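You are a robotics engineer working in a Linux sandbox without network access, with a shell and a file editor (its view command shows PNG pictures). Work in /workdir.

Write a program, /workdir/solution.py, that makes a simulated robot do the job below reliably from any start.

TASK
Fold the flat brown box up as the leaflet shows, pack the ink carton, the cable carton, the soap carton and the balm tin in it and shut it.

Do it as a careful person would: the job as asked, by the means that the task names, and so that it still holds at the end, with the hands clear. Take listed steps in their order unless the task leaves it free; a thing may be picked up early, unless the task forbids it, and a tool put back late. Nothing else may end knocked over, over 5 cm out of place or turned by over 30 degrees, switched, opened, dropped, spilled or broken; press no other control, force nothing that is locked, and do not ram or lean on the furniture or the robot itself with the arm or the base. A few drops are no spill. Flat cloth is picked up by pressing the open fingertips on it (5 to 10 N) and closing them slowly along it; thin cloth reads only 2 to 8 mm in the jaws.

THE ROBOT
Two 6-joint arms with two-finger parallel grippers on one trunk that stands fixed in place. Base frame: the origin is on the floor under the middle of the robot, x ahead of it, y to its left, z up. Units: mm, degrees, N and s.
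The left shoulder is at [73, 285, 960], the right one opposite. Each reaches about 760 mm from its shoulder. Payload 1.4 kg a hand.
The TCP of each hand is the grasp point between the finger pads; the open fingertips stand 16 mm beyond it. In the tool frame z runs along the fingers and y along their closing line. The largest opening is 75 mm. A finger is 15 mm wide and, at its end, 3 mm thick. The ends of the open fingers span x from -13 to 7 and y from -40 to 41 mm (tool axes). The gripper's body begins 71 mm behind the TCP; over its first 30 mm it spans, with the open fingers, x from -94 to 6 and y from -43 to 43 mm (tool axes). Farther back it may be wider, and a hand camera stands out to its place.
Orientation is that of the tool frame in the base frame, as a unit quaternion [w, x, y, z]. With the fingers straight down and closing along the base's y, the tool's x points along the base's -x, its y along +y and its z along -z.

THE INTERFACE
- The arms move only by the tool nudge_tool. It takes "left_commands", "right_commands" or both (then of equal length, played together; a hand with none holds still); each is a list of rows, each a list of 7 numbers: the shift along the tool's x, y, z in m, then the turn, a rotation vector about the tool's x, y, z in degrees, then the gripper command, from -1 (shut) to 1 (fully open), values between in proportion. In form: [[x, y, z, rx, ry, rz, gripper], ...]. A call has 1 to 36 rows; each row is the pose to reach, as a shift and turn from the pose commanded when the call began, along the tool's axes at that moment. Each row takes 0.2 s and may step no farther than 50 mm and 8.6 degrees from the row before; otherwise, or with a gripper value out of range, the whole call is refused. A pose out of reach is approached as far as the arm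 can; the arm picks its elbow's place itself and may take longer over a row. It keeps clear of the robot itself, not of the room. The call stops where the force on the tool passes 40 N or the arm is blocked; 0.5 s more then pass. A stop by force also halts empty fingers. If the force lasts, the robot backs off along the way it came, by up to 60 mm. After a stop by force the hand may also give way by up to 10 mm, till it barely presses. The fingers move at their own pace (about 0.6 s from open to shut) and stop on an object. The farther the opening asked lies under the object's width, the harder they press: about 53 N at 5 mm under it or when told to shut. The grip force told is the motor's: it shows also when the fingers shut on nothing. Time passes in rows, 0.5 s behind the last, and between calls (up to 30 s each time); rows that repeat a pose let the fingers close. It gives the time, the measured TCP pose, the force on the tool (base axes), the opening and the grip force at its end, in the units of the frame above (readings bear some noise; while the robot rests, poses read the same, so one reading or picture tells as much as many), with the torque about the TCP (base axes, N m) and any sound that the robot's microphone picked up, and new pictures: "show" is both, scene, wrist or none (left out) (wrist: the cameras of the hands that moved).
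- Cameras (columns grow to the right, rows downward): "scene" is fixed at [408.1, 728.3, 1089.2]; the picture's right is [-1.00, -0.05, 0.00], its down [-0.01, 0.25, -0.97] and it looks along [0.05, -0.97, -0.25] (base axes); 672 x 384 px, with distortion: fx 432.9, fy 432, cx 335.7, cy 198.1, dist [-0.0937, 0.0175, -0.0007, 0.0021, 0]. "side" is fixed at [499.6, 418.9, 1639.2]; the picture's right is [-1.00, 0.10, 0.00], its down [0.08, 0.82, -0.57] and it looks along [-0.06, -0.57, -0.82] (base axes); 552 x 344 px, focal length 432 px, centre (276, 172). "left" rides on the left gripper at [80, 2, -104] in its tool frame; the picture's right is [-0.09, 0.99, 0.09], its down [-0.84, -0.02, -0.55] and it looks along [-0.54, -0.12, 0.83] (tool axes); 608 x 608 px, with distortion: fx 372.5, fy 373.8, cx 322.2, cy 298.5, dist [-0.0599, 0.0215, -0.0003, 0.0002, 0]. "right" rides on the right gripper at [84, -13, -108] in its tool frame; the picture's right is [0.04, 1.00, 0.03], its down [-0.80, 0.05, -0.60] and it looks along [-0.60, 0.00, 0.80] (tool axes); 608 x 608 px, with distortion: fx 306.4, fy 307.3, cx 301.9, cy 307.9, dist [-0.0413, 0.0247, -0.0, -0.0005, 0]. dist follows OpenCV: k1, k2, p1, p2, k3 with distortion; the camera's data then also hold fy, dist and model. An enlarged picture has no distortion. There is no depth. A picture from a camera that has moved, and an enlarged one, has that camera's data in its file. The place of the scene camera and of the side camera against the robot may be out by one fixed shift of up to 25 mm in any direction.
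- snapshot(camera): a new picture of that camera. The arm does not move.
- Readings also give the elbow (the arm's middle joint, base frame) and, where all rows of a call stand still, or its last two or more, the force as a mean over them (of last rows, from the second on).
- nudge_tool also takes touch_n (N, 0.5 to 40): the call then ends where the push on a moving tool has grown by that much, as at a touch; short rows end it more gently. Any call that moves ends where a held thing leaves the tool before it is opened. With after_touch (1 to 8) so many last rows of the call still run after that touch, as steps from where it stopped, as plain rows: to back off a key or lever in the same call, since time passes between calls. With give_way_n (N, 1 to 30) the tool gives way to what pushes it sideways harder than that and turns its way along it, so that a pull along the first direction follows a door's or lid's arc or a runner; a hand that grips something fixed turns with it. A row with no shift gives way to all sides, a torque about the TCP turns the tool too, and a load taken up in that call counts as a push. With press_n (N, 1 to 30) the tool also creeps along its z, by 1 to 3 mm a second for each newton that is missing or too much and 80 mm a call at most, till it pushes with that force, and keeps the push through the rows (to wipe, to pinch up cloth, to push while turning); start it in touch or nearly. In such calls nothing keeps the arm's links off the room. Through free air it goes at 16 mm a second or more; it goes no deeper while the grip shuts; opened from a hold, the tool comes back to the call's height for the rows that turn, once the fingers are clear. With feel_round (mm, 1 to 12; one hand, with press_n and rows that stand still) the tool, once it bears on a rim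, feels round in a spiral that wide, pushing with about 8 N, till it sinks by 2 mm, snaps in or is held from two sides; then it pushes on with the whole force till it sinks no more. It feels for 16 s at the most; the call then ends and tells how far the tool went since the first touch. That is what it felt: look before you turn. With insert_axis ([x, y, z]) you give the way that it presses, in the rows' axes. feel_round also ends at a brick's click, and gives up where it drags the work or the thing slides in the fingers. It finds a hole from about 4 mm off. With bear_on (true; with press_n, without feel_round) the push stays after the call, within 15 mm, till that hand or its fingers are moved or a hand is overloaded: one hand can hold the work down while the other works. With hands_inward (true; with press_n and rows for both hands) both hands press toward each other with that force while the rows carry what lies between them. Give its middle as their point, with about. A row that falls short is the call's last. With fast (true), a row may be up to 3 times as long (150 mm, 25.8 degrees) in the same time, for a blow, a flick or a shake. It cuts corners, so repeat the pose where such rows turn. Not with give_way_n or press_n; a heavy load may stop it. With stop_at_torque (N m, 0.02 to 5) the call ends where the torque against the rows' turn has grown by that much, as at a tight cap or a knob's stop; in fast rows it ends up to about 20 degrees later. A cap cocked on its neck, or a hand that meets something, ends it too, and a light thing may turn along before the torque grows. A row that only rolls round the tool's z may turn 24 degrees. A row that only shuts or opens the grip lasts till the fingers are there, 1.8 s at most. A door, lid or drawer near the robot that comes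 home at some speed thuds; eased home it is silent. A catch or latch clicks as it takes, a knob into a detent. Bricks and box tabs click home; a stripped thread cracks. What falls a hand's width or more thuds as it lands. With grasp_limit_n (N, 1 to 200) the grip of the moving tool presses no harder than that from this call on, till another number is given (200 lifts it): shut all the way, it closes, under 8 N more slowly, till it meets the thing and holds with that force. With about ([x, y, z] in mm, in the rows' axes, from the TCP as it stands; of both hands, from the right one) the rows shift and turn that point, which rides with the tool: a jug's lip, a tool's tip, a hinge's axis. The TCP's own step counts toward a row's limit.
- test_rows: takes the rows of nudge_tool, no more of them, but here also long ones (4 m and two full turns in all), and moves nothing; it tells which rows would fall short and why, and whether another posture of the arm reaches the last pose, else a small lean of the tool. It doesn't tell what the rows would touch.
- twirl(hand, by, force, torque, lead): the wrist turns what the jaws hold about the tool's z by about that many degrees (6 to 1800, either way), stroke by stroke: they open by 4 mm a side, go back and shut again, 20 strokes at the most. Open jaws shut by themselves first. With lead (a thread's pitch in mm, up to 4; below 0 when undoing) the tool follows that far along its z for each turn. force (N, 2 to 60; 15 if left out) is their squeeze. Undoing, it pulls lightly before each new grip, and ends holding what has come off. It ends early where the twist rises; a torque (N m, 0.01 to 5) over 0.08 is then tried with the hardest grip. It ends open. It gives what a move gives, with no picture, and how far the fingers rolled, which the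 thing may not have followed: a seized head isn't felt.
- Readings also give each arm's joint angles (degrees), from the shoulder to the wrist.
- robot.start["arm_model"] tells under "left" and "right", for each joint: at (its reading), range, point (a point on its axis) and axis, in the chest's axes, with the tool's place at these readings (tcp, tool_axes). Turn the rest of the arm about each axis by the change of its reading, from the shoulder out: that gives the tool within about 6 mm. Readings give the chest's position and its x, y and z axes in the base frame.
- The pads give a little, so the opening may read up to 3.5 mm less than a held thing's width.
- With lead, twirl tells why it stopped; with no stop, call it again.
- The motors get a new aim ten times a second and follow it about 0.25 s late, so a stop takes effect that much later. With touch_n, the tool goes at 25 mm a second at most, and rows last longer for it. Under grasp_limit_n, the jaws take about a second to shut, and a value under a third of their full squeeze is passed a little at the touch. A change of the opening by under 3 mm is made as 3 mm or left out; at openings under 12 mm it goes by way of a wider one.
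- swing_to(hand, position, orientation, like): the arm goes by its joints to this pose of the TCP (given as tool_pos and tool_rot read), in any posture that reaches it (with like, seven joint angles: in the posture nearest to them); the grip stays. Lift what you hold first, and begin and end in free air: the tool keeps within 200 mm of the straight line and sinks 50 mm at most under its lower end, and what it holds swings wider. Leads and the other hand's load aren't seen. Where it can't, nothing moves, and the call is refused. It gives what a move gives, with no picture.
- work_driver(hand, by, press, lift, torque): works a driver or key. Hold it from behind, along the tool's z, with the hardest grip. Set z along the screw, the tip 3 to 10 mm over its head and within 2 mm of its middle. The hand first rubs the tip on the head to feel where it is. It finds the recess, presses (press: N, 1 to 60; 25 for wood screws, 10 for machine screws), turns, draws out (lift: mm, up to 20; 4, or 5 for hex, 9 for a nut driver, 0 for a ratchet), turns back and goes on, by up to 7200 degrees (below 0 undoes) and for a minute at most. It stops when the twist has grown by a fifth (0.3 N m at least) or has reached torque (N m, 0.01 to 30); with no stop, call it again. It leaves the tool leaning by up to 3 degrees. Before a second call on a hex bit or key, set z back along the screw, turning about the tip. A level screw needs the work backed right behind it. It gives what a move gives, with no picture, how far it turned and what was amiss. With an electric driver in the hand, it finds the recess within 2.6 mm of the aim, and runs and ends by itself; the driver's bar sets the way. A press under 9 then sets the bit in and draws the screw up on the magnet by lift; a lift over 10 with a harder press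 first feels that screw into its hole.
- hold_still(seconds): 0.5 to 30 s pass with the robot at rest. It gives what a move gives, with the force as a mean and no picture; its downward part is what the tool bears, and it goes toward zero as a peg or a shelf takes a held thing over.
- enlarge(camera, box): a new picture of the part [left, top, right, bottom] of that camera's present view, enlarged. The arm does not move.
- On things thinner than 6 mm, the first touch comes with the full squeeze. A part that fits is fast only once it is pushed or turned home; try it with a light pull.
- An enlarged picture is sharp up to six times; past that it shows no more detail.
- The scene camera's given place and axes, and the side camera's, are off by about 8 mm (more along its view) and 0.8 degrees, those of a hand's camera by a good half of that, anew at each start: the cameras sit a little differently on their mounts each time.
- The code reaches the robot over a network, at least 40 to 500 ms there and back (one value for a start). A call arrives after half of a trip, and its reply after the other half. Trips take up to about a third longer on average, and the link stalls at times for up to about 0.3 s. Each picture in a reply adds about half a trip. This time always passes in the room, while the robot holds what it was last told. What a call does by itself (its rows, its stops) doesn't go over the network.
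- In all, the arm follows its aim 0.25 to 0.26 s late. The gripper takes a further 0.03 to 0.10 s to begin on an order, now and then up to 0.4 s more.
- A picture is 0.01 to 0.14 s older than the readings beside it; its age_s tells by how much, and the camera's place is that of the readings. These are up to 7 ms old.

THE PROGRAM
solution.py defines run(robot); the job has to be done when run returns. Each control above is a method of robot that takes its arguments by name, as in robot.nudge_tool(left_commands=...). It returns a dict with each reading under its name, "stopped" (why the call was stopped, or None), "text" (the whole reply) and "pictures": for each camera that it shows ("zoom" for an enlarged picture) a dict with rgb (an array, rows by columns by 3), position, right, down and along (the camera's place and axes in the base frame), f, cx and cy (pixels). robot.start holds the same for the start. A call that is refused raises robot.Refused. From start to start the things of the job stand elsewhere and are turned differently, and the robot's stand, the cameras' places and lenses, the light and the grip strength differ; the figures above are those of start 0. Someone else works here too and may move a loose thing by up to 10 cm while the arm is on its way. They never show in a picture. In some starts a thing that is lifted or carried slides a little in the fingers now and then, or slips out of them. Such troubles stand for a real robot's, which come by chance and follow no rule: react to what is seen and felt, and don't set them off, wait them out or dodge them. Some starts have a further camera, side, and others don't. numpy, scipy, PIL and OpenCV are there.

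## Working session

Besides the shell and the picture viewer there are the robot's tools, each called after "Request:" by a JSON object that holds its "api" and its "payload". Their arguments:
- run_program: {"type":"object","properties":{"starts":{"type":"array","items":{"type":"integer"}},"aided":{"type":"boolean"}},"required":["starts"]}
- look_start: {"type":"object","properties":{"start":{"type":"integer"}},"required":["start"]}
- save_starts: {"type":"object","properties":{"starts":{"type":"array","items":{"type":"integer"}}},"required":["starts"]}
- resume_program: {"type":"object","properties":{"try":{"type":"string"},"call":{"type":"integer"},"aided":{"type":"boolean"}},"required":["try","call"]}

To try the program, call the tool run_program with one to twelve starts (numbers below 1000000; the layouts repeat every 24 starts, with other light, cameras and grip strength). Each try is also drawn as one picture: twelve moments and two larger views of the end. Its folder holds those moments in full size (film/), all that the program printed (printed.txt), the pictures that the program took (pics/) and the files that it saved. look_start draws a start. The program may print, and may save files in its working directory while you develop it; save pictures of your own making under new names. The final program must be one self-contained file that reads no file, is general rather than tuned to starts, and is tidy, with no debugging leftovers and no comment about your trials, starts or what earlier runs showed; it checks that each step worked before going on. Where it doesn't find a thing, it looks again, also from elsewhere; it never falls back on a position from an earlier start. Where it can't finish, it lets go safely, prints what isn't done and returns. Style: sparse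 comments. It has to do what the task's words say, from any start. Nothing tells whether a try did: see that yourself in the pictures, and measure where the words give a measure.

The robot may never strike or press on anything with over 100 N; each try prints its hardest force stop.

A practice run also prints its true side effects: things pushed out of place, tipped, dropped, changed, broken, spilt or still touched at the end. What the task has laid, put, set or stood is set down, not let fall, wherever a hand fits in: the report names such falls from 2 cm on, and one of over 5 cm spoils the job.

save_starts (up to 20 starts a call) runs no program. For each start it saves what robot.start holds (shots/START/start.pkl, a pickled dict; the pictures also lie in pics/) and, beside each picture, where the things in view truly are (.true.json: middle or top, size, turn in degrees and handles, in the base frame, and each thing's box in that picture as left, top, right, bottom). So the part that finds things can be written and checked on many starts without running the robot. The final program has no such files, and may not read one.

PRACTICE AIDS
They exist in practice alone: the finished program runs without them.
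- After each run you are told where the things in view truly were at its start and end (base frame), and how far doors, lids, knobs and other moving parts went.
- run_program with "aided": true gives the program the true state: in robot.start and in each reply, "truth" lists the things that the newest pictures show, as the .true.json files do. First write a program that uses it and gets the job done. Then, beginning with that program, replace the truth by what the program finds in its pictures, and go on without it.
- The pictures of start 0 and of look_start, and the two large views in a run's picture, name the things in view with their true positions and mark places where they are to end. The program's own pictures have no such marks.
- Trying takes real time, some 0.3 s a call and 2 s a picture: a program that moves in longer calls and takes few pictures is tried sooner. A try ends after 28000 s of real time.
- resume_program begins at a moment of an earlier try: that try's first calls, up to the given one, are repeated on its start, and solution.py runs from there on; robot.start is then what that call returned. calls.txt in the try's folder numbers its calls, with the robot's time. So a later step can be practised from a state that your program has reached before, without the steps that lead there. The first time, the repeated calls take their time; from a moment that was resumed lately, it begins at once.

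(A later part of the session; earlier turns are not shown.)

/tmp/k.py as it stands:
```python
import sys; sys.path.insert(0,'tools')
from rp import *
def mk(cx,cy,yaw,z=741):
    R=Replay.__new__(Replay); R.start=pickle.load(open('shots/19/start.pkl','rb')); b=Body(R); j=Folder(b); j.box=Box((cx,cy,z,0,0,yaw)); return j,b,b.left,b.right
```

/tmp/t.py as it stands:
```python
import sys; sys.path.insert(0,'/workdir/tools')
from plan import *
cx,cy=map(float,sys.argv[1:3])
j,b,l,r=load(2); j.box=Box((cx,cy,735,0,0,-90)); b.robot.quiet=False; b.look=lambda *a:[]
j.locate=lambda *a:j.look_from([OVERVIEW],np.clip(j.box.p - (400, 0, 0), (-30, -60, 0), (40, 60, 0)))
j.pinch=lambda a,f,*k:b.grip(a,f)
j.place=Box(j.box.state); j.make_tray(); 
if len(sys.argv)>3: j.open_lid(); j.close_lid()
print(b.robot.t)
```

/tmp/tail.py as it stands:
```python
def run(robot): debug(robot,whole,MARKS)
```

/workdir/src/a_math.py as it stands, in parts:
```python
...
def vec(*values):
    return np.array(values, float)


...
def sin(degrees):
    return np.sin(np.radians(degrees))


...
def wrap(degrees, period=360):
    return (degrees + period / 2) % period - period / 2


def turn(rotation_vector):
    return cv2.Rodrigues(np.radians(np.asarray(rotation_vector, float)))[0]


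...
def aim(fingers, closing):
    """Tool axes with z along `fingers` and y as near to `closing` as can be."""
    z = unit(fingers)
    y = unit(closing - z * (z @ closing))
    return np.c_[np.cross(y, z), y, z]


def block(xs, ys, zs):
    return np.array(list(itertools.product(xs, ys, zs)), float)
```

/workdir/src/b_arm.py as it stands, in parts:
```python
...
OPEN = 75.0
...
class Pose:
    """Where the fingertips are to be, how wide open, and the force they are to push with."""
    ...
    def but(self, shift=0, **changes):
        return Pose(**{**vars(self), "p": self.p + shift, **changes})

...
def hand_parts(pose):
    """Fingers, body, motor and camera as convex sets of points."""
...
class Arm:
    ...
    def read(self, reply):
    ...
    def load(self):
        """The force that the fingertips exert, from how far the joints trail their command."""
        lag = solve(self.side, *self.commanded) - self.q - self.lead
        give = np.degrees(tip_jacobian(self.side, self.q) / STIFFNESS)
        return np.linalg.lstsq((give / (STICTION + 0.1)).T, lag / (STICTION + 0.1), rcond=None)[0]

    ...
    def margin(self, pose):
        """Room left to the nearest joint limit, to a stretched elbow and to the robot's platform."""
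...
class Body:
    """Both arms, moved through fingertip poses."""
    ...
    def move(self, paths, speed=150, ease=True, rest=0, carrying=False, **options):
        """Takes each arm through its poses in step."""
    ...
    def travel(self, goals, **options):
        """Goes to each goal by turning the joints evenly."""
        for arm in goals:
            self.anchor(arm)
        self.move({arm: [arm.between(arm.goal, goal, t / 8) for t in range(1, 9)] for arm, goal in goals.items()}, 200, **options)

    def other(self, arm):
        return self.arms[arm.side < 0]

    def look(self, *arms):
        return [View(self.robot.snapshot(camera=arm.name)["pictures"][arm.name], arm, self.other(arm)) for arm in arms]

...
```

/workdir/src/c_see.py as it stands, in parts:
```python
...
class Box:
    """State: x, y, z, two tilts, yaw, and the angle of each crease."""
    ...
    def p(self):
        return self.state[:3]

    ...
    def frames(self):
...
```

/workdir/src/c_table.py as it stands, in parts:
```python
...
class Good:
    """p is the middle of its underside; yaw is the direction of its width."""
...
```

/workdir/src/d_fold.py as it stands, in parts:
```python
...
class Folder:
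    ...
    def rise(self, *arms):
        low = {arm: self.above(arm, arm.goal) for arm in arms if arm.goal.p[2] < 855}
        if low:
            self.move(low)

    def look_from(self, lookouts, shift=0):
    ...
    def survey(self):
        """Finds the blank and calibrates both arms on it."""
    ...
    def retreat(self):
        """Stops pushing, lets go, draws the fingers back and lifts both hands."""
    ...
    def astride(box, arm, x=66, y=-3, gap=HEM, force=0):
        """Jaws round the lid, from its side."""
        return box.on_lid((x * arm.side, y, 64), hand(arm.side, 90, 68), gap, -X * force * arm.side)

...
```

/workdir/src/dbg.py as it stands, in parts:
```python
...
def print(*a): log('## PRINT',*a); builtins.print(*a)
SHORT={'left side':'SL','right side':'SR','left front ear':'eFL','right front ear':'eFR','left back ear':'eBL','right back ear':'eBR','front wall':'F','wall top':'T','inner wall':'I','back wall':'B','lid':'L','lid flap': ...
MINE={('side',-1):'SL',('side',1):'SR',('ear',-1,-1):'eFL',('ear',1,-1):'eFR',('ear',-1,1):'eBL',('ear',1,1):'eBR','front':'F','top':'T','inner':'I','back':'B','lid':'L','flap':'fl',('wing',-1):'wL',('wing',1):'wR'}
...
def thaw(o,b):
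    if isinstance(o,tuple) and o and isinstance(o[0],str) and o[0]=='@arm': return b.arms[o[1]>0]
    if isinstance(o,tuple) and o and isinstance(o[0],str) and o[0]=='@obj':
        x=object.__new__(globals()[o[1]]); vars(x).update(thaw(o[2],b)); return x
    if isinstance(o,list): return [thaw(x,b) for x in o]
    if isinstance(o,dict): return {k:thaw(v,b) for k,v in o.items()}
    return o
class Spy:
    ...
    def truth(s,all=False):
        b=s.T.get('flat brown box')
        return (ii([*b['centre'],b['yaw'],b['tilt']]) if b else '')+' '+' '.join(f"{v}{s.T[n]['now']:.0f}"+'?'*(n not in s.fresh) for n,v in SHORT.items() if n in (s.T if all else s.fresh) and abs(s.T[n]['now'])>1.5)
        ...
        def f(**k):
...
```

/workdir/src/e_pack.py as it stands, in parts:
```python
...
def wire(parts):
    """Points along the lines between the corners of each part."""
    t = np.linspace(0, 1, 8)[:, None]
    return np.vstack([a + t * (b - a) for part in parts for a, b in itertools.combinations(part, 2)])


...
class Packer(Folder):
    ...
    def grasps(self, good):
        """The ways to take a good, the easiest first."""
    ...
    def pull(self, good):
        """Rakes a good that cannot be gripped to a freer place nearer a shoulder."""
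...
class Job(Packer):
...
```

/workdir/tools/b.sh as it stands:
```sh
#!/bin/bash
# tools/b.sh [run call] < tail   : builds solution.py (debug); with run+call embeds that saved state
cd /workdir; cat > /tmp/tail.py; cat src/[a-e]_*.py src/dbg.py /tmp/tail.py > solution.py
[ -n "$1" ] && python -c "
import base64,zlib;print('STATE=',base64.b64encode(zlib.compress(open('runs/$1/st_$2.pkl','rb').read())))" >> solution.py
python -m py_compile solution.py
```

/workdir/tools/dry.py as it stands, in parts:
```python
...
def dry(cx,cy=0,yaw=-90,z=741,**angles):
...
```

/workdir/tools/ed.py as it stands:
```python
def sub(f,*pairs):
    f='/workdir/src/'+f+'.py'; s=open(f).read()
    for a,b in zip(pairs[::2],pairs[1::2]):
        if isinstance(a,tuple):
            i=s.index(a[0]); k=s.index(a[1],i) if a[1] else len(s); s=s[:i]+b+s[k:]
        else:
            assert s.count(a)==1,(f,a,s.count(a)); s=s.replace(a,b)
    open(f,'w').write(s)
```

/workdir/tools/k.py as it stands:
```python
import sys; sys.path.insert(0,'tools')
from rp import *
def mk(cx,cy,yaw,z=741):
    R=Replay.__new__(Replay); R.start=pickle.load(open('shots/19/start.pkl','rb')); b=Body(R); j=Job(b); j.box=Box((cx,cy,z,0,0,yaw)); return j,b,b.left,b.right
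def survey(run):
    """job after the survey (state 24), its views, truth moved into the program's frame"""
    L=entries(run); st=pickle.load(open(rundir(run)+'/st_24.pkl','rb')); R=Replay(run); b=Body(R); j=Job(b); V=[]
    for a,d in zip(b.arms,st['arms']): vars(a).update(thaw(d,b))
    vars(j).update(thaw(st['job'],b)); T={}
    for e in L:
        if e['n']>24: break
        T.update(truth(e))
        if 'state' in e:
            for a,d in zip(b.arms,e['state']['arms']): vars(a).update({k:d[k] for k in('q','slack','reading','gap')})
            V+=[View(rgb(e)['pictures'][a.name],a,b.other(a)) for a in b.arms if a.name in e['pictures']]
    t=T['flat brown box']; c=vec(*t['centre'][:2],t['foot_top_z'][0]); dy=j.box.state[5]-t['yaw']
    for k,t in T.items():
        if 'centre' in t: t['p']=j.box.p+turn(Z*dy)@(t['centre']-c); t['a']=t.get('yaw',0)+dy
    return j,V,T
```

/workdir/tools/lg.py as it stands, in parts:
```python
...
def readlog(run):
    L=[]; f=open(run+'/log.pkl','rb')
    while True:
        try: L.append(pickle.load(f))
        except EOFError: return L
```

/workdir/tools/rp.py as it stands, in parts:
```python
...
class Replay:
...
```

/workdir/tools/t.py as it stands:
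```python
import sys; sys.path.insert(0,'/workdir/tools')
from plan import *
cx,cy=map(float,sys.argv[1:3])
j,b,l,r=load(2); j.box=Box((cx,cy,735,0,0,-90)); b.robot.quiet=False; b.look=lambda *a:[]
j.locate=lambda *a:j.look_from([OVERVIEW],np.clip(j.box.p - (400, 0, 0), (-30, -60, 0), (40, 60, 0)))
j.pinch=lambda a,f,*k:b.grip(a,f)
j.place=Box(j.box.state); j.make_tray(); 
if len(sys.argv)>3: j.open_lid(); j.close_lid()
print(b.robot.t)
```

```bash
cd /workdir && python - <<'E'
import sys; sys.path.insert(0,'tools')
from ed import sub
sub('c_table','''        return self.p + shape * (self.width / 2, self.length / 2, 0) @ turn(Z * self.yaw).T
''','''        return self.p + shape * (self.width / 2, self.length / 2, 0) @ turn(Z * self.yaw).T

    def turned(self, other):
        return 0 if self.round else wrap(other.yaw - self.yaw, 180)
''')
E
cat tools/dry.py; ls runs/062_start11/ | head -80; grep -n -E 'hem|twist_wing|leave_wing|take_wing|stand_lid' runs/062_start12/out.txt | cut -c1-200
```

```text
"""offline dry run: j,b,l,r=dry(cx,cy); call steps; prints per call min joint margin, arm-arm clearance, near panels"""
import sys; sys.path.insert(0,'/workdir/tools')
from k import *
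from scipy.optimize import nnls
NEAR=[8]
PN=['fA','fB','body','motor','cam','upper','fore','wrist','j5']
CYL=np.array([(x,38*cos(a),38*sin(a)) for x in(-112,30) for a in range(0,360,45)])
def dist(A,B):
    c=A.mean(0); d=norm(c-B.mean(0))-norm(A-c,axis=1).max()-norm(B-B.mean(0),axis=1).max()
    if d>60: return d
    M=np.vstack([np.c_[(A-c).T,-(B-c).T],np.r_[np.ones(len(A)),np.zeros(len(B))]*1e4,np.r_[np.zeros(len(A)),np.ones(len(B))]*1e4])
    try: return nnls(M,vec(0,0,0,1e4,1e4),maxiter=500)[1]
    except Exception: return 0
def parts(arm,pose):
    q,g,sl=arm.q,arm.gap,arm.slack; arm.q,arm.gap,arm.slack=arm.joints(pose),pose.gap,0*sl; P=arm_parts(arm); F=links(arm.side,arm.q+arm.offsets); P[8]=F[4][0]+arm.base+CYL@F[3][1].T; arm.q,arm.gap,arm.slack=q,g,sl; return P
def clear(j,poses):
    P=[parts(a,p) for a,p in zip(j.body.arms,poses)]
    d=min((dist(A,B),PN[i]+'-'+PN[k]) for i,A in enumerate(P[0]) for k,B in enumerate(P[1])); near={}
    for a,Q in zip('LR',P):
        for n,O in zip(NAMES,j.box.outlines()):
            if n=='base': continue
            for i in (0,1,2,3,4,7,8):
                e=dist(Q[i],O)
                if e<NEAR[0]: near[a+PN[i][0]+':'+MINE[n]]=min(e,near.get(a+PN[i][0]+':'+MINE[n],99))
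        h=min(q[:,2].min() for q in Q[2:])-j.box.p[2]
        if h<28: near[a+':table']=h
    return d,near
class Fake:
    Refused=Exception
    def __init__(s,j): s.j=j; s.seen={}; s.n=0; s.t=0; s.quiet=False; s.worst=[99,999]
    def swing_to(s,**k): raise s.Refused
    def nudge_tool(s,**k):
        b=s.j.body; n=len(next(iter(s.seen.values()))); s.n+=1; s.t+=n*.2+.8; D=(999,''); N={}; M={}
        for i in range(n):
            ps=[s.seen[a][i] if a in s.seen else a.goal for a in b.arms]
            if i%2==0 or i==n-1:
                d,near=clear(s.j,ps); D=min(D,d)
                for key,v in near.items(): N[key]=min(v,N.get(key,99))
            for a in s.seen:
                m=a.margin(s.seen[a][i]); q=a.joints(s.seen[a][i]); w=np.minimum(q-LOW,HIGH-q); w[2]=(q[2]-22)/2
                M[a.name[0]]=min(M.get(a.name[0],(999,)),(round(m),'J%d'%(w.argmin()+1) if w.min()<m+.01 else 'plat'))
        tag='/'.join([f.name for f in traceback.extract_stack() if f.name not in('<module>','move','play','nudge_tool')][-2:])
        s.worst=[min(s.worst[0],*[m[0] for m in M.values()]),min(s.worst[1],round(D[0]))]
        if not s.quiet: print(s.n,tag,*[f'{a}:{m[0]}{m[1]}' for a,m in M.items()],f'gap {D[0]:.0f} {D[1]}'*(D[0]<45).__index__() if 0 else (f'gap {D[0]:.0f} {D[1]}' if D[0]<45 else ''),' '.join(f'{a}={v:.0f}' for a,v in N.items()))
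        s.seen={}; out=dict(stopped=None,text='heard click',t=s.t)
        for a in b.arms:
            q=a.joints(a.goal); p,R=links(a.side,q)[5]; x,y,z,w=Rotation.from_matrix(R).as_quat()
            out.update({a.name+'_tool_pos':p,a.name+'_tool_rot':[w,x,y,z],a.name+'_joint angles':np.insert(q,2,0),a.name+'_finger_gap':max(a.goal.gap,2.5),a.name+'_wrist_force':[0,0,0]})
        return out
_rows=Arm.rows
def dry(cx,cy=0,yaw=-90,z=741,**angles):
    j,b,l,r=mk(cx,cy,yaw,z); F=b.robot=Fake(j)
    def rows(a,poses): F.seen[a]=poses; return _rows(a,poses)
    Arm.rows=rows
    for n,v in MINE.items():
        for k,x in angles.items():
            if v==k or (k in('S','e','w') and v[0]==k): j.box[n]=x
    j.touch=lambda arm,pose:(b.move({arm:pose},30),0)[1]
    for a in b.arms: a.goal=j.aside(a); a.q=a.joints(a.goal); a.commanded=links(a.side,a.q)[5]
    return j,b,l,r
def record(j,arm,fn):
    """poses of arm during fn"""
    F=j.body.robot; out=[]; nt=F.nudge_tool; q=F.quiet; F.quiet=True
    def f(**k): out.extend(F.seen.get(arm,[])); return nt(**k)
    F.nudge_tool=f; fn(); del F.nudge_tool; F.quiet=q
    keep=[out[0]]
    for p in out:
        if norm(p.p-keep[-1].p)>15 or norm(turn_vector(p.R.T@keep[-1].R))>12: keep.append(p)
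    return keep
calls.txt
film
film.png
log.pkl
out.txt
pics
printed.txt
solution.py
st_110.pkl
st_124.pkl
st_142.pkl
st_160.pkl
st_169.pkl
st_177.pkl
st_187.pkl
st_201.pkl
st_205.pkl
st_215.pkl
st_221.pkl
st_233.pkl
st_237.pkl
st_24.pkl
st_242.pkl
st_246.pkl
st_267.pkl
st_32.pkl
st_40.pkl
st_64.pkl
st_80.pkl
st_96.pkl
336:361 stand_lid/hop R 162,157,126 d 0,0,1 f 0,0,1 g75 | 380,-11,750,-91,0 SL89 eFL90 eFR90 eBL90 F90 T90 I90 B41
337:362 fold_wings/stand_lid R 121,86,119 d 2,2,-1 f 0,0,-1 g8 | 380,-11,749,-92,0 SL89 eFL90 eFR90 eBL90 eBR89 F90 T90 I90 L14
341:366 take_wing/hop L -163,86,161 d -1,0,-1 f -2,-1,3 g50 | 381,-11,749,-91,0 SL89 SR90 eFR90 eBL90 eBR89 B71 L18 wR4
342:367 fold_wings/take_wing L -119,86,119 d 0,1,-1 f -2,0,2 g10 | 381,-11,749,-91,0 SL89 SR90 eFR90 eBL90 eBR89 B71 L18 wR4
344:369 fold_wings/twist_wing L -77,59,118 d 5,-1,-2 f -1,3,-4 g2 | 385,-12,750,-92,0 SL89 SR90 eFL90 eBL90 eBR89 B71 L19 wL111 wR4
345:370 fold_wings/twist_wing L -104,61,120 d 1,-1,0 f 1,1,-2 g2 | 385,-8,750,-92,0 SL89 SR90 eFL90 eBL90 eBR89 B70 L20 wL63 wR3
346:371 fold_wings/twist_wing R 81,61,119 d -1,1,-1 f 0,1,-1 g2 | 385,0,749,-94,0 SL89 SR90 eFR90 eBL90 eBR89 B70 L20 wL66 wR108
347:372 fold_wings/twist_wing R 106,62,121 d 1,1,1 f 0,-1,0 g2 | 386,-7,749,-93,0 SL89 SR90 eFL90 eBL90 eBR89 B73 L18 wL64 wR60
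348:373 fold_wings/leave_wing R 123,27,159 d 0,0,0 f 0,-1,1 g25 | 386,-7,749,-93,0 SL89 SR90 eFL90 eBL90 eBR89 B73 L18 wL64 wR59
349:374 fold_wings/hem R 135,81,111 d 0,0,-1 f 0,0,0 g44 | 386,-7,749,-93,0 SL89 SR90 eFL90 eBL90 eBR89 B73 L18 wL64 wR59
350:375 fold_wings/hem L -105,62,121 d 0,0,1 f 0,0,-1 g2 R 67,80,113 d 1,-2,1 f -2,1,-2 g17 | 388,-5,749,-93,0 SL89 SR90 eFL90 eBL90 eBR89 B73 L18 wL64 wR153
351:376 fold_wings/hem R 68,83,113 d 2,1,1 f -2,0,-2 g5 | 387,-4,749,-94,0 SL89 SR90 eFL90 eBL90 eBR89 B73 L18 wL65 wR172
352:## 376 884s hem(right,0) | 387,-4,749,-94,0 SL89 SR90 eFL90 eFR90? eBL90 eBR89 F89? T89? I90? B73 L18 wL65 wR172
354:378 take_wing/hop R 89,16,161 d 0,-1,-2 f 0,-1,2 g51 | 388,-5,749,-93,0 SL89 SR90 eFL90 eFR90 eBL90 B73 L18 wL64 wR98
355:379 fold_wings/take_wing R 89,59,120 d -1,0,0 f 0,-1,1 g10 | 388,-5,749,-93,0 SL89 SR90 eFR90 eBL90 eBR89 B73 L18 wL64 wR97
357:381 fold_wings/leave_wing L -122,26,159 d 1,-1,0 f 1,2,-2 g25 | 388,-4,749,-93,0 SL89 SR90 eFR90 eBR89 T89 B73 L18 wL61 wR90
358:382 fold_wings/hem L -135,80,111 d 0,-1,-1 f 0,0,1 g44 | 388,-4,749,-93,0 SL89 SR90 eFR90 eBL90 eBR89 B73 L18 wL61 wR90
359:383 fold_wings/hem L -66,84,114 d 0,2,2 f -2,-1,1 g17 R 87,60,120 d -3,2,0 f 1,-3,4 g2 | 389,-1,750,-93,0 SL89 SR90 eFR90 eBL90 eBR89 B73 L18 wL28 wR90
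360:384 fold_wings/hem L -66,86,113 d 0,3,1 f 0,0,0 g14 | 389,-2,749,-93,0 SL89 SR90 eFR90 eBL90 eBR89 B73 L17 wL22 wR90
361:## 384 909s hem(left,13) | 389,-2,749,-93,0 SL89 SR90 eFL90? eFR90 eBL90 eBR89 F89? T89? I90? B73 L17 wL22 wR90
362:385 fold_wings/leave_wing R 89,20,158 d 1,0,-1 f 0,-2,3 g25 | 389,-2,749,-93,0 SL89 SR90 eFR90 eBL90 eBR89 B74 L16 wL22 wR90
```

```bash
cd /workdir && cat tools/k.py tools/rp.py | head -90; ls runs | tail -30; du -sh runs; df -h . | tail -1
```

```text
import sys; sys.path.insert(0,'tools')
from rp import *
def mk(cx,cy,yaw,z=741):
    R=Replay.__new__(Replay); R.start=pickle.load(open('shots/19/start.pkl','rb')); b=Body(R); j=Job(b); j.box=Box((cx,cy,z,0,0,yaw)); return j,b,b.left,b.right
def survey(run):
    """job after the survey (state 24), its views, truth moved into the program's frame"""
    L=entries(run); st=pickle.load(open(rundir(run)+'/st_24.pkl','rb')); R=Replay(run); b=Body(R); j=Job(b); V=[]
    for a,d in zip(b.arms,st['arms']): vars(a).update(thaw(d,b))
    vars(j).update(thaw(st['job'],b)); T={}
    for e in L:
        if e['n']>24: break
        T.update(truth(e))
        if 'state' in e:
            for a,d in zip(b.arms,e['state']['arms']): vars(a).update({k:d[k] for k in('q','slack','reading','gap')})
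            V+=[View(rgb(e)['pictures'][a.name],a,b.other(a)) for a in b.arms if a.name in e['pictures']]
    t=T['flat brown box']; c=vec(*t['centre'][:2],t['foot_top_z'][0]); dy=j.box.state[5]-t['yaw']
    for k,t in T.items():
        if 'centre' in t: t['p']=j.box.p+turn(Z*dy)@(t['centre']-c); t['a']=t.get('yaw',0)+dy
    return j,V,T
"""offline: G=prog(); views(run) gives (entry,job,View) for each picture, with the program's state at that time"""
import sys,os,glob,pickle,cv2,numpy as np,json
sys.path.insert(0,'/workdir/tools'); from lg import readlog
exec(''.join(open(f).read() for f in sorted(glob.glob('/workdir/src/[a-e]_*.py'))+['/workdir/src/dbg.py'])); print=log=builtins.print
def rundir(n): return sorted(glob.glob(f'/workdir/runs/{n}'))[0]
def entries(run):
    run=rundir(run); L=readlog(run)
    for cam in('left','right','scene','side'):
        es=[e for e in L if cam in e['pictures']]; fs=sorted(glob.glob(f'{run}/pics/*_{cam}.png'),key=lambda f:int(os.path.basename(f).split('_')[0]))
        for e,f in zip(es[::-1],fs[::-1]): e['pictures'][cam]['file']=f
    return L
def rgb(e):
    e=dict(e); e['pictures']={k:{**p,'rgb':cv2.imread(p['file'])[:,:,::-1].copy()} for k,p in e['pictures'].items() if 'file' in p}; return e
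class Replay:
    Refused=Exception
    def __init__(s,run,n=0): s.L=[e for e in entries(run) if e['n']>=n]; s.start=[e for e in entries(run) if e['n']<=max(n,s.L[0]['n']) and 'left_tool_pos' in e][-1]; s.i=0
    def __getattr__(s,name):
        def f(**k): s.i+=1; return rgb(s.L[s.i])
        return f
def truth(e): return {t['name'].replace('flat brown box ',''):t for t in e.get('truth',[])}
def views(run,pick=lambda e:True):
    L=entries(run); R=Replay.__new__(Replay); R.start=[e for e in L if 'left_tool_pos' in e][0]
    for e in L:
        if 'state' in e and pick(e):
            b=Body(R); j=Job(b)
            for a,d in zip(b.arms,e['state']['arms']): vars(a).update(thaw(d,b))
            vars(j).update(thaw(e['state']['job'],b))
            for a in b.arms:
                if a.name in e['pictures']: yield e,j,View(rgb(e)['pictures'][a.name],a,b.other(a))
def draw(v,box=None,text=''):
    im=np.clip(v.colours(),0,255).astype('u1')[:,:,::-1].copy(); cv2.drawContours(im,cv2.findContours(v.hidden,1,2)[0],-1,(255,0,0),1)
    if box:
        loc,ch,_=silhouette(v,box); P=box.place(loc,OWNER); u=v.project(P)
        for k in np.flatnonzero(v.faces(P)): cv2.circle(im,tuple(np.round(u[k]).astype(int).tolist()),1 if k in ch else 0,(0,255,0) if k in ch else (0,255,255),-1)
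    cv2.putText(im,text,(4,20),0,.7,(0,255,255),2); return im
def mont(ims,cols=4,w=480,out='/tmp/m.png'):
    ims=[cv2.resize(i,(w,w*i.shape[0]//i.shape[1]),interpolation=cv2.INTER_AREA) for i in ims]; ims+=[ims[0]*0]*(-len(ims)%cols)
    cv2.imwrite(out,np.vstack([np.hstack(ims[i:i+cols]) for i in range(0,len(ims),cols)]))
058_start2
058_start3
058_start5
058_start8
059_start3
060_start1
060_start10
060_start4
060_start6
060_start7
060_start9
061_start0
061_start1
061_start10
061_start2
061_start3
061_start5
061_start6
061_start8
062_start10
062_start11
062_start12
062_start13
062_start14
062_start15
062_start16
062_start17
062_start18
062_start19
063_start1
23G	runs
/dev/vda        252G   25G   57G  30% /
```

```bash
cd /workdir && cat > tools/hemerr.py <<'E'
import sys; sys.path.insert(0,'tools')
from k import *
inv={v:n for n,v in SHORT.items()}
def truebox(T,e0):
    t=T['flat brown box']; B=Box((*(vec(*t['centre'][:2],t['foot_top_z'][0])+e0[:3]),0,0,t['yaw']+e0[3]))
    for n,v in MINE.items():
        if inv[v] in T: B[n]=T[inv[v]]['now']
    return B
if __name__=='__main__':
  for run in sorted(glob.glob('runs/'+sys.argv[1]+'_start*')):
    L=readlog(run); T={}; out=[]
    sts=sorted(int(f.split('_')[-1][:-4]) for f in glob.glob(run+'/st_*.pkl')); st=pickle.load(open(f'{run}/st_{sts[-1]}.pkl','rb'))
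    R=Replay.__new__(Replay); R.start=L[0]; b=Body(R); j=Job(b)
    for a,d in zip(b.arms,st['arms']): vars(a).update(thaw(d,b))
    e0=st['job'].get('e0'); prev=''
    for e in L:
        T.update(truth(e))
        if e['tag']=='fold_wings/hem' and prev!=e['tag']:
            for a in b.arms: a.read(e)
            a=max(b.arms,key=lambda a:a.gap); B=truebox(T,e0); s=a.side
            Rl,pl=B.frames()['lid']; P=a.now; f=[Rl.T@(P.p+k*P.R[:,1]*P.gap/2-pl) for k in(-1,1)]; f.sort(key=lambda v:v[2])
            out.append(f"{a.name[0]} w{B['wing',s]:.0f} front {f[1][2]-1.5:.0f} tip {42.5*sin(B['wing',s]):.0f} rear {f[0][2]-1.5:.0f} x{f[1][0]:.0f} y{f[1][1]:.0f} B{B['back']:.0f}+{B['lid']:.0f}")
        if prev=='fold_wings/hem' and e['tag']!=prev: out[-1]+=f" ->{w:.0f}"
        if e['tag']=='fold_wings/hem': w=T[('left','right')[s>0]+' lid wing']['now']
        prev=e['tag']
    if out: print(run[5:],' | '.join(out))
E
python tools/hemerr.py '06[0-2]'
```

```text
060_start4 r w62 front 24 tip 38 rear -20 x136 y183 B61+30 ->172 | l w60 front 26 tip 37 rear -18 x-134 y180 B64+27 ->162
060_start7 r w60 front 21 tip 37 rear -23 x135 y178 B74+16 ->172 | l w60 front 27 tip 37 rear -17 x-134 y178 B76+14 ->163
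060_start9 r w62 front 27 tip 37 rear -17 x135 y182 B61+29 ->172 | l w60 front 25 tip 37 rear -19 x-132 y181 B64+26 ->162
061_start0 r w60 front 23 tip 37 rear -20 x136 y178 B74+17 ->172 | l w60 front 28 tip 37 rear -16 x-134 y179 B74+17 ->158
061_start1 r w61 front 27 tip 37 rear -17 x134 y178 B72+18 ->172 | l w60 front 27 tip 37 rear -17 x-134 y179 B72+18 ->160
061_start2 r w62 front 27 tip 38 rear -17 x136 y183 B60+30 ->172 | l w61 front 28 tip 37 rear -16 x-134 y182 B63+27 ->162
061_start3 r w62 front 26 tip 37 rear -18 x138 y180 B67+23 ->172 | l w61 front 24 tip 37 rear -20 x-132 y179 B69+21 ->161
061_start5 r w61 front 25 tip 37 rear -19 x135 y177 B73+17 ->172 | l w61 front 27 tip 37 rear -17 x-133 y178 B73+17 ->162
061_start6 r w62 front 30 tip 38 rear -14 x135 y183 B61+30 ->172 | l w61 front 28 tip 37 rear -16 x-136 y182 B62+28 ->162
061_start8 r w60 front 24 tip 37 rear -20 x135 y178 B74+16 ->172 | l w61 front 28 tip 37 rear -16 x-132 y178 B75+15 ->160
062_start12 r w59 front 19 tip 37 rear -25 x136 y179 B73+18 ->172 | l w61 front 34 tip 37 rear -10 x-132 y179 B73+18 ->22
062_start15 r w60 front 25 tip 37 rear -20 x137 y179 B72+18 ->172 | l w61 front 28 tip 37 rear -17 x-133 y178 B74+17 ->162
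062_start16 r w60 front 25 tip 37 rear -18 x136 y178 B73+17 ->172 | l w61 front 26 tip 37 rear -18 x-132 y177 B74+16 ->161
062_start18 r w61 front 26 tip 37 rear -18 x135 y179 B72+18 ->172 | l w60 front 25 tip 37 rear -18 x-133 y177 B73+17 ->160
062_start19 r w62 front 29 tip 37 rear -15 x136 y182 B61+29 ->172 | l w60 front 25 tip 37 rear -19 x-133 y182 B63+27 ->160
```

```bash
cd /workdir && python - <<'E'
import sys; sys.path.insert(0,'tools')
from ed import sub
sub('d_fold',('    def look_from(','    def survey('),'''    def look_from(self, lookouts, shift=0):
        views = []
        self.rise(*self.body.arms)
        for x, y, z, heading, pitch, lean in lookouts:
            with contextlib.suppress(Missed):
                self.body.travel({arm: Pose(vec(x, -y * arm.side, z) + shift, turn(Z * heading * arm.side) @ turn(-Y * pitch) @
                                            turn(X * lean * arm.side) @ aim(-Z, Y)) for arm in self.body.arms}, rest=1)
            views += self.body.look(*self.body.arms)
        return views

''',('    def retreat(','    @contextlib'),'''    def retreat(self):
        """Stops pushing, lets go, draws the fingers back and lifts both hands."""
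        arms = self.body.arms
        with contextlib.suppress(Missed):
            self.move({arm: arm.now for arm in arms}, 80)
        with contextlib.suppress(Missed):
            self.move({arm: arm.goal.but(gap=min(OPEN, arm.gap + 20 * (arm.gap > 1))) for arm in arms}, rest=1)
        clear = {arm: arm.goal.but(-45 * arm.goal.R[:, 2]) for arm in arms}
        with contextlib.suppress(Missed):
            self.move({arm: clear[arm] if arm.margin(clear[arm]) > 2 else arm.goal for arm in arms}, 80, grasp_limit_n=200)
        self.rise(*arms)

''','self.astride(box, arm, 135, -5, 44)','self.astride(box, arm, 135, -1, 44)','((108, -5, 44), (85, -5, 44, 4.5), (66, -5, 36, 3)','((106, -1, 44), (85, -3, 44, 5), (66, -5, 36, 3)')
E
cat > /tmp/p.py <<'E'
import sys; sys.path.insert(0,'/workdir/tools')
from dry import *
import dry as D
run,n,name=sys.argv[1:4]
j,b,l,r=dry(400); st=pickle.load(open(f'runs/{run}/st_{n}.pkl','rb'))
for a,d in zip(b.arms,st['arms']): vars(a).update(thaw(d,b))
vars(j).update(thaw(st['job'],b)); 
for g in j.goods.values(): g.checked=False; print(g.name,g.p,round(g.yaw))
print(j.box.state)
j.search=lambda *a:None; g=j.goods[name]; t=time.time()
for k in range(3):
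    print('grasps',[(round(c),x.arm.name,x.tilt,x.roll,round(s)) for c,x,s in j.grasps(g)[:3]])
    if j.grasps(g): break
    seen=[]; mv=j.move; j.move=lambda p,*a,**k:(seen.append(p),mv(p,*a,**k)); j.pull(g); j.move=mv
    a,c=[list(p.values())[0] for p in seen if isinstance(list(p.values())[0],list)][0]
    print('start',a.p-g.p,'z',a.R[:,2]*10,'y',a.R[:,1]*10,a.gap,'shift',c.p-a.p,time.time()-t); g=j.goods[name]=Good(name,g.p+(c.p-a.p)*.85,g.yaw,g.scale)
E
python /tmp/p.py 062_start11 246 'ink carton'; grep -n pull runs/061_start6/out.txt | head -5 | cut -c1-150
```

```text
ink carton [720.6 142.2 746. ] 0
cable carton [346.4 -44.6 749. ] 89
soap carton [ 569.4 -290.3  746. ] 79
balm tin [409.9 197.4 746. ] 52
[336.   -6.8 746.    0.    0.  -90.4  91.6  83.4  90.2  39.5  10.7   0.   86.5   0.   87.   82.5  88.7   0.   89.6  84.4]
grasps []
1 reach/travel l:15J3 r:20J4  
2 reach/<lambda> l:7J3  
3 pull/<lambda> l:6J3  L:table=10 Lw:wL=0 Lm:wL=5 Lj:wL=0
4 pull/<lambda> l:14J6  Lw:wL=6 L:table=10
start [ 43.5 -25.1   8. ] z [ 7.2 -1.7 -6.7] y [ 5.6 -4.3  7.1] 0 shift [-103.9   60.     0. ] 1.048079252243042
grasps [(55, 'left', 10, 15, -79), (58, 'left', 10, -15, 101), (65, 'left', 0, -15, 101)]
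24:39 pull/reach R 169,227,48 d -1,0,0 f 0,-1,1 g15 | 452,73,733,-99,0 
25:40 shift/pull R 221,116,18 d 1,-2,0 f 0,-1,-8 g15 | 452,73,733,-99,0 
26:41 shift/pull R 221,115,47 d 0,-1,-1 f 0,0,0 g15 | 452,73,733,-99,0 
31:## 48 96s pull(soap carton) | 452,73,733,-99,0 
```

```bash
cd /workdir && python - <<'E'
import sys; sys.path.insert(0,'tools')
from ed import sub
sub('e_pack','return wire(hand_parts(Pose((0, 0, 0), np.eye(3), gap)))','return wire(hand_parts(Pose((0, 0, 0), np.eye(3), gap)) + [block((-86, -2), (-42, 42), (-145, -290))])')
E
python /tmp/p.py 062_start11 246 'ink carton'; ls runs/061_start6/st_* | sort -t_ -k3 -n | head -4;  python /tmp/p.py 061_start6 24 'soap carton'; python tools/plan.py 0 6 10 3 2 11 13 17
```

```text
ink carton [720.6 142.2 746. ] 0
cable carton [346.4 -44.6 749. ] 89
soap carton [ 569.4 -290.3  746. ] 79
balm tin [409.9 197.4 746. ] 52
[336.   -6.8 746.    0.    0.  -90.4  91.6  83.4  90.2  39.5  10.7   0.   86.5   0.   87.   82.5  88.7   0.   89.6  84.4]
grasps []
1 reach/travel l:15J3 r:20J4  
2 reach/<lambda> l:7J3  
3 pull/<lambda> l:6J3  L:table=10 Lw:wL=0 Lm:wL=5 Lj:wL=0
4 pull/<lambda> l:14J6  Lw:wL=6 L:table=10
start [ 43.5 -25.1   8. ] z [ 7.2 -1.7 -6.7] y [ 5.6 -4.3  7.1] 0 shift [-103.9   60.     0. ] 1.0627107620239258
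grasps [(55, 'left', 10, 15, -79), (58, 'left', 10, -15, 101), (65, 'left', 0, -15, 101)]
runs/061_start6/st_24.pkl
runs/061_start6/st_36.pkl
runs/061_start6/st_48.pkl
runs/061_start6/st_60.pkl
ink carton [358.4 350.4 728.7] 106
cable carton [493.3 329.6 728.7] 88
soap carton [ 632.8 -134.8  728.7] 21
balm tin [ 339.9 -127.8  728.7] 293
[444.3  72.1 728.7   0.    0.  -99.4   0.    0.    0.    0.    0.    0.    0.    0.    0.    0.    0.    0.    0.    0. ]
grasps []
1 reach/travel r:10J3 l:15J4  
2 reach/<lambda> r:10J3  
3 pull/<lambda> r:11J3  
4 pull/<lambda> r:38J3  
start [33.9  9.1  8. ] z [ 5.6  1.6 -8.1] y [-2.6  9.6  0.1] 22 shift [-115.9  -31.1    0. ] 0.6675553321838379
grasps [(6, 'right', 20, 0, -86), (10, 'right', 10, 0, -86), (11, 'right', 10, 0, 94)]
0 @400,-16 aw0; ink :l t20 r0 s-67>11; cabl:l t20 r0 s-85>-7; soap:r t10 r0 s-7>9; balm:r t20 r0 s0>-39; balm:l t20 r0 s0>5; |; cabl:l t20 r0 s-7>40; ink :l t20 r0 s11>48; soap:r t10 r0 s9>-43; balm:l t20 r0 s0>40 207s 5s
6 @400,16 aw0; balm:r t20 r0 s0>-18; soap:r t20 r15 s-85>-39; soap:l t20 r0 s47>-27; |; cabl:l t20 r0 s-5>48; ink :l t20 r0 s2>40; soap:l t20 r0 s-27>40; balm:r t20 r0 s0>-43 167s 2s
10 @400,16 aw0; balm:l t20 r0 s0>-3; soap:r t20 r-15 s89>-13; |; cabl:l t20 r0 s44>40; ink :l t30 r8 s-28>48; soap:r t20 r0 s-13>-43; balm:l t20 r0 s0>40 153s 2s
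3 @400,20 aw0; cabl:l t20 r0 s4>-24; soap:l t20 r8 s-89>-37; balm:l t30 r0 s0>-13; |; cabl:l t20 r0 s-24>40; ink :l t20 r0 s-22>48; soap:l t20 r0 s-37>48; balm:l t20 r0 s0>40 175s 2s
2 @400,-16 aw0; cabl:l t20 r0 s-22>0; |; cabl:l t20 r0 s0>40; ink :r t20 r0 s-73>-43; soap:l t30 r0 s-67>48; balm:r t20 r0 s0>-50 120s 1s
11 @400,-16 aw0; |; cabl:r t20 r0 s-26>-43; PULL ink  -116,31,0; ink :l t30 r0 s-82>40; soap:r t20 r0 s-11>-50; balm:l t20 r0 s0>48 126s 2s
13 @400,-16 aw0; ink :l t10 r0 s18>14; cabl:l t20 r-8 s83>-7; soap:r t10 r0 s-2>-14; |; cabl:l t20 r0 s-7>40; ink :l t20 r0 s14>48; soap:r t10 r0 s-14>-43; balm:r t20 r0 s0>-50 157s 2s
17 @400,16 aw0; soap:r t20 r0 s-38>-17; ink :r t40 r0 s-42>-13; |; cabl:l t20 r0 s-90>40; ink :r t20 r0 s-13>-43; soap:r t20 r0 s-17>-43; balm:l t20 r0 s0>40 136s 1s
```

```bash
cd /workdir && tools/b.sh < tools/full.txt && cp /tmp/p.py tools/pull.py; cp /tmp/t.py tools/t.py
```

```text
(no output)
```

Request:
{"api": "run_program", "payload": {"starts": [6,10,11,12,13,14,17,1,4,9], "aided": true}}

```text
start 6: the program ran to its end; ended at 314 s after 141 calls; force stops 1, the hardest at 42 N; side effects: none; picture: runs/064_start6/film.png
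truly, at the start (base frame, mm): flat brown box middle [452.0, 73.0, 733.0], turned -99.0 degrees; ink carton middle [366.0, 351.0, 740.0], turned -75.0 degrees; flat brown box inside top [454.0, 73.0, 734.0], turned -99.0 degrees; cable carton middle [500.0, 330.0, 740.0], turned -91.0 degrees; soap carton middle [640.0, -132.0, 740.0], turned -160.0 degrees; balm tin middle [346.0, -127.0, 740.0], turned -175.0 degrees; flat brown box left front ear middle [380.0, 208.0, 733.0], turned to -0.0 degrees (shut 90.0, open 0.0); flat brown box right front ear middle [342.0, -32.0, 733.0], turned to -0.0 degrees (shut 90.0, open 0.0); flat brown box left side middle [472.0, 193.0, 733.0], turned to 0.0 degrees (shut 90.0, open 0.0); flat brown box wall top middle [334.0, 92.0, 733.0], turned to -0.0 degrees (shut 90.0, open 0.0); flat brown box inner wall middle [306.0, 97.0, 733.0], turned to -0.0 degrees (shut 90.0, open 0.0); flat brown box front wall middle [362.0, 88.0, 733.0], turned to -0.0 degrees (shut 90.0, open 0.0); flat brown box right side middle [433.0, -47.0, 733.0], turned to 0.0 degrees (shut 90.0, open 0.0); flat brown box left back ear middle [562.0, 179.0, 733.0], turned to 0.0 degrees (shut 90.0, open 0.0); flat brown box right back ear middle [523.0, -61.0, 733.0], turned to 0.0 degrees (shut 90.0, open 0.0); flat brown box back wall middle [543.0, 58.0, 733.0], turned to -0.0 degrees (shut 90.0, open 0.0)
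truly, at the end (base frame, mm): flat brown box middle [452.0, 73.0, 733.0], turned -99.0 degrees; ink carton middle [366.0, 351.0, 740.0], turned -75.0 degrees; flat brown box inside top [454.0, 73.0, 734.0], turned -99.0 degrees; cable carton middle [500.0, 330.0, 740.0], turned -91.0 degrees; soap carton middle [524.0, -168.0, 740.0], turned -162.0 degrees; balm tin middle [389.0, -200.0, 740.0], turned 159.0 degrees; flat brown box left front ear middle [380.0, 208.0, 733.0], turned to -0.0 degrees (shut 90.0, open 0.0); flat brown box left side middle [472.0, 193.0, 733.0], turned to 0.0 degrees (shut 90.0, open 0.0); flat brown box inner wall middle [306.0, 97.0, 733.0], turned to -0.0 degrees (shut 90.0, open 0.0); hub cover middle [512.0, 441.0, 744.0], turned 106.0 degrees; flat brown box wall top middle [334.0, 92.0, 733.0], turned to -0.0 degrees (shut 90.0, open 0.0); flat brown box front wall middle [362.0, 88.0, 733.0], turned to -0.0 degrees (shut 90.0, open 0.0); flat brown box right front ear middle [342.0, -32.0, 733.0], turned to -0.0 degrees (shut 90.0, open 0.0); flat brown box left back ear middle [562.0, 179.0, 733.0], turned to 0.0 degrees (shut 90.0, open 0.0); flat brown box right side middle [433.0, -47.0, 733.0], turned to 0.0 degrees (shut 90.0, open 0.0); flat brown box right back ear middle [523.0, -61.0, 733.0], turned to 0.0 degrees (shut 90.0, open 0.0)
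truly, parts that move: flat brown box left front ear turns from 90 (shut) to 0 (open) degrees: -0 at the start, -0 to -0 on the way, -0 at the end; flat brown box right front ear turns from 90 (shut) to 0 (open) degrees: -0 at the start, -0 to -0 on the way, -0 at the end; flat brown box left side turns from 90 (shut) to 0 (open) degrees: 0 at the start, 0 to 0 on the way, 0 at the end; flat brown box wall top turns from 90 (shut) to 0 (open) degrees: -0 at the start, -0 to -0 on the way, -0 at the end; flat brown box inner wall turns from 90 (shut) to 0 (open) degrees: -0 at the start, -0 to -0 on the way, -0 at the end; flat brown box front wall turns from 90 (shut) to 0 (open) degrees: -0 at the start, -0 to -0 on the way, -0 at the end; flat brown box right side turns from 90 (shut) to 0 (open) degrees: 0 at the start, 0 to 0 on the way, 0 at the end; flat brown box left back ear turns from 90 (shut) to 0 (open) degrees: 0 at the start, 0 to 0 on the way, 0 at the end
Stopped: the goods could not be cleared away from the box. Not done: laying the flat box out, folding the tray, raising the back wall, packing, shutting the lid.

start 10: the program ran to its end; ended at 1009 s after 384 calls; force stops 0; side effects: none; picture: runs/064_start10/film.png
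truly, at the start (base frame, mm): flat brown box middle [459.0, 74.0, 741.0], turned -117.0 degrees; ink carton middle [656.0, 254.0, 749.0], turned -121.0 degrees; flat brown box inside top [460.0, 73.0, 743.0], turned -117.0 degrees; cable carton middle [348.0, 398.0, 748.0], turned 151.0 degrees; soap carton middle [620.0, -167.0, 751.0], turned 19.0 degrees; balm tin middle [339.0, -127.0, 749.0], turned 2.0 degrees; flat brown box right front ear middle [321.0, 8.0, 741.0], turned to -0.0 degrees (shut 90.0, open 0.0); flat brown box inner wall middle [327.0, 141.0, 741.0], turned to 0.0 degrees (shut 90.0, open 0.0); flat brown box wall top middle [352.0, 129.0, 741.0], turned to 0.0 degrees (shut 90.0, open 0.0); flat brown box left front ear middle [432.0, 224.0, 741.0], turned to 0.0 degrees (shut 90.0, open 0.0); flat brown box front wall middle [377.0, 116.0, 741.0], turned to 0.0 degrees (shut 90.0, open 0.0); flat brown box right side middle [404.0, -34.0, 741.0], turned to -0.0 degrees (shut 90.0, open 0.0); flat brown box left side middle [514.0, 183.0, 741.0], turned to -0.0 degrees (shut 90.0, open 0.0); flat brown box right back ear middle [485.0, -75.0, 741.0], turned to 0.0 degrees (shut 90.0, open 0.0); flat brown box back wall middle [541.0, 33.0, 741.0], turned to 0.0 degrees (shut 90.0, open 0.0); flat brown box left back ear middle [595.0, 141.0, 741.0], turned to 0.0 degrees (shut 90.0, open 0.0)
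truly, at the end (base frame, mm): flat brown box middle [360.0, 18.0, 741.0], turned -87.0 degrees; ink carton middle [369.0, -17.0, 752.0], turned -86.0 degrees; cable carton middle [364.0, 57.0, 751.0], turned 93.0 degrees; soap carton middle [372.0, -21.0, 771.0], turned 95.0 degrees; flat brown box left side middle [355.0, 114.0, 767.0], turned to 89.3 degrees (shut 90.0, open 0.0); flat brown box left lid wing middle [359.0, 108.0, 775.0], turned to 94.9 degrees (shut 90.0, open 0.0); flat brown box left front ear middle [293.0, 82.0, 767.0], turned to 89.6 degrees (shut 90.0, open 0.0); flat brown box right side middle [365.0, -79.0, 767.0], turned to 89.9 degrees (shut 90.0, open 0.0); flat brown box right lid wing middle [368.0, -73.0, 775.0], turned to 94.0 degrees (shut 90.0, open 0.0); flat brown box right front ear middle [300.0, -53.0, 766.0], turned to 89.6 degrees (shut 90.0, open 0.0); flat brown box left back ear middle [420.0, 90.0, 767.0], turned to 89.4 degrees (shut 90.0, open 0.0); flat brown box wall top middle [296.0, 14.0, 791.0], turned to 90.4 degrees (shut 90.0, open 0.0); flat brown box lid flap middle [305.0, 15.0, 775.0], turned to 88.8 degrees (shut 90.0, open 0.0); flat brown box lid middle [367.0, 18.0, 794.0], turned to 90.5 degrees (shut 90.0, open 0.0); flat brown box right back ear middle [427.0, -48.0, 766.0], turned to 89.4 degrees (shut 90.0, open 0.0); flat brown box front wall middle [293.0, 14.0, 767.0], turned to 89.4 degrees (shut 90.0, open 0.0)
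truly, parts that move: flat brown box right front ear turns from 90 (shut) to 0 (open) degrees: -0 at the start, -68.7 to 147.8 on the way, 89.6 at the end; flat brown box inner wall turns from 90 (shut) to 0 (open) degrees: 0 at the start, 0 to 107.1 on the way, 88.8 at the end; flat brown box wall top turns from 90 (shut) to 0 (open) degrees: 0 at the start, 0 to 97.8 on the way, 90.4 at the end; flat brown box left front ear turns from 90 (shut) to 0 (open) degrees: 0 at the start, -71 to 148.3 on the way, 89.6 at the end; flat brown box front wall turns from 90 (shut) to 0 (open) degrees: 0 at the start, 0 to 90.5 on the way, 89.4 at the end; flat brown box right side turns from 90 (shut) to 0 (open) degrees: -0 at the start, -0 to 158 on the way, 89.9 at the end; flat brown box left side turns from 90 (shut) to 0 (open) degrees: -0 at the start, -0 to 158.7 on the way, 89.3 at the end; flat brown box right back ear turns from 90 (shut) to 0 (open) degrees: 0 at the start, -68.6 to 145.2 on the way, 89.4 at the end

start 11: the program ran to its end; ended at 959 s after 377 calls; force stops 0; side effects: none; picture: runs/064_start11/film.png
truly, at the start (base frame, mm): flat brown box middle [447.0, -52.0, 746.0], turned -109.0 degrees; ink carton middle [650.0, 166.0, 753.0], turned -5.0 degrees; flat brown box inside top [449.0, -52.0, 747.0], turned -109.0 degrees; cable carton middle [443.0, -250.0, 753.0], turned 72.0 degrees; soap carton middle [575.0, -287.0, 753.0], turned 77.0 degrees; balm tin middle [412.0, 201.0, 754.0], turned -92.0 degrees; flat brown box right front ear middle [320.0, -136.0, 746.0], turned to -0.0 degrees (shut 90.0, open 0.0); flat brown box right side middle [407.0, -167.0, 746.0], turned to -0.0 degrees (shut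 90.0, open 0.0); flat brown box right back ear middle [493.0, -197.0, 746.0], turned to -0.0 degrees (shut 90.0, open 0.0); flat brown box front wall middle [361.0, -21.0, 746.0], turned to -0.1 degrees (shut 90.0, open 0.0); flat brown box wall top middle [334.0, -12.0, 746.0], turned to 0.0 degrees (shut 90.0, open 0.0); flat brown box inner wall middle [308.0, -3.0, 746.0], turned to 0.0 degrees (shut 90.0, open 0.0); flat brown box back wall middle [534.0, -82.0, 746.0], turned to -0.1 degrees (shut 90.0, open 0.0); flat brown box right lid wing middle [582.0, -216.0, 746.0], turned to 0.0 degrees (shut 90.0, open 0.0); flat brown box lid middle [616.0, -111.0, 746.0], turned to 0.1 degrees (shut 90.0, open 0.0); flat brown box left front ear middle [401.0, 94.0, 746.0], turned to -0.0 degrees (shut 90.0, open 0.0)
truly, at the end (base frame, mm): flat brown box middle [375.0, -6.0, 746.0], turned -89.0 degrees; ink carton middle [385.0, 34.0, 756.0], turned 90.0 degrees; flat brown box inside top [377.0, -6.0, 747.0], turned -89.0 degrees; cable carton middle [384.0, -45.0, 756.0], turned 90.0 degrees; soap carton middle [388.0, 31.0, 773.0], turned 94.0 degrees; balm tin middle [391.0, -42.0, 775.0], turned -75.0 degrees; flat brown box right side middle [377.0, -103.0, 771.0], turned to 89.3 degrees (shut 90.0, open 0.0); flat brown box right lid wing middle [381.0, -98.0, 777.0], turned to 92.7 degrees (shut 90.0, open 0.0); flat brown box right front ear middle [313.0, -75.0, 771.0], turned to 89.6 degrees (shut 90.0, open 0.0); flat brown box left side middle [374.0, 90.0, 771.0], turned to 89.3 degrees (shut 90.0, open 0.0); flat brown box left lid wing middle [378.0, 83.0, 777.0], turned to 97.0 degrees (shut 90.0, open 0.0); flat brown box left front ear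 middle [311.0, 60.0, 771.0], turned to 89.6 degrees (shut 90.0, open 0.0); flat brown box right back ear middle [440.0, -74.0, 771.0], turned to 89.4 degrees (shut 90.0, open 0.0); flat brown box wall top middle [312.0, -8.0, 796.0], turned to 88.4 degrees (shut 90.0, open 0.0); flat brown box left back ear middle [438.0, 63.0, 771.0], turned to 89.4 degrees (shut 90.0, open 0.0); flat brown box front wall middle [308.0, -8.0, 771.0], turned to 89.4 degrees (shut 90.0, open 0.0)
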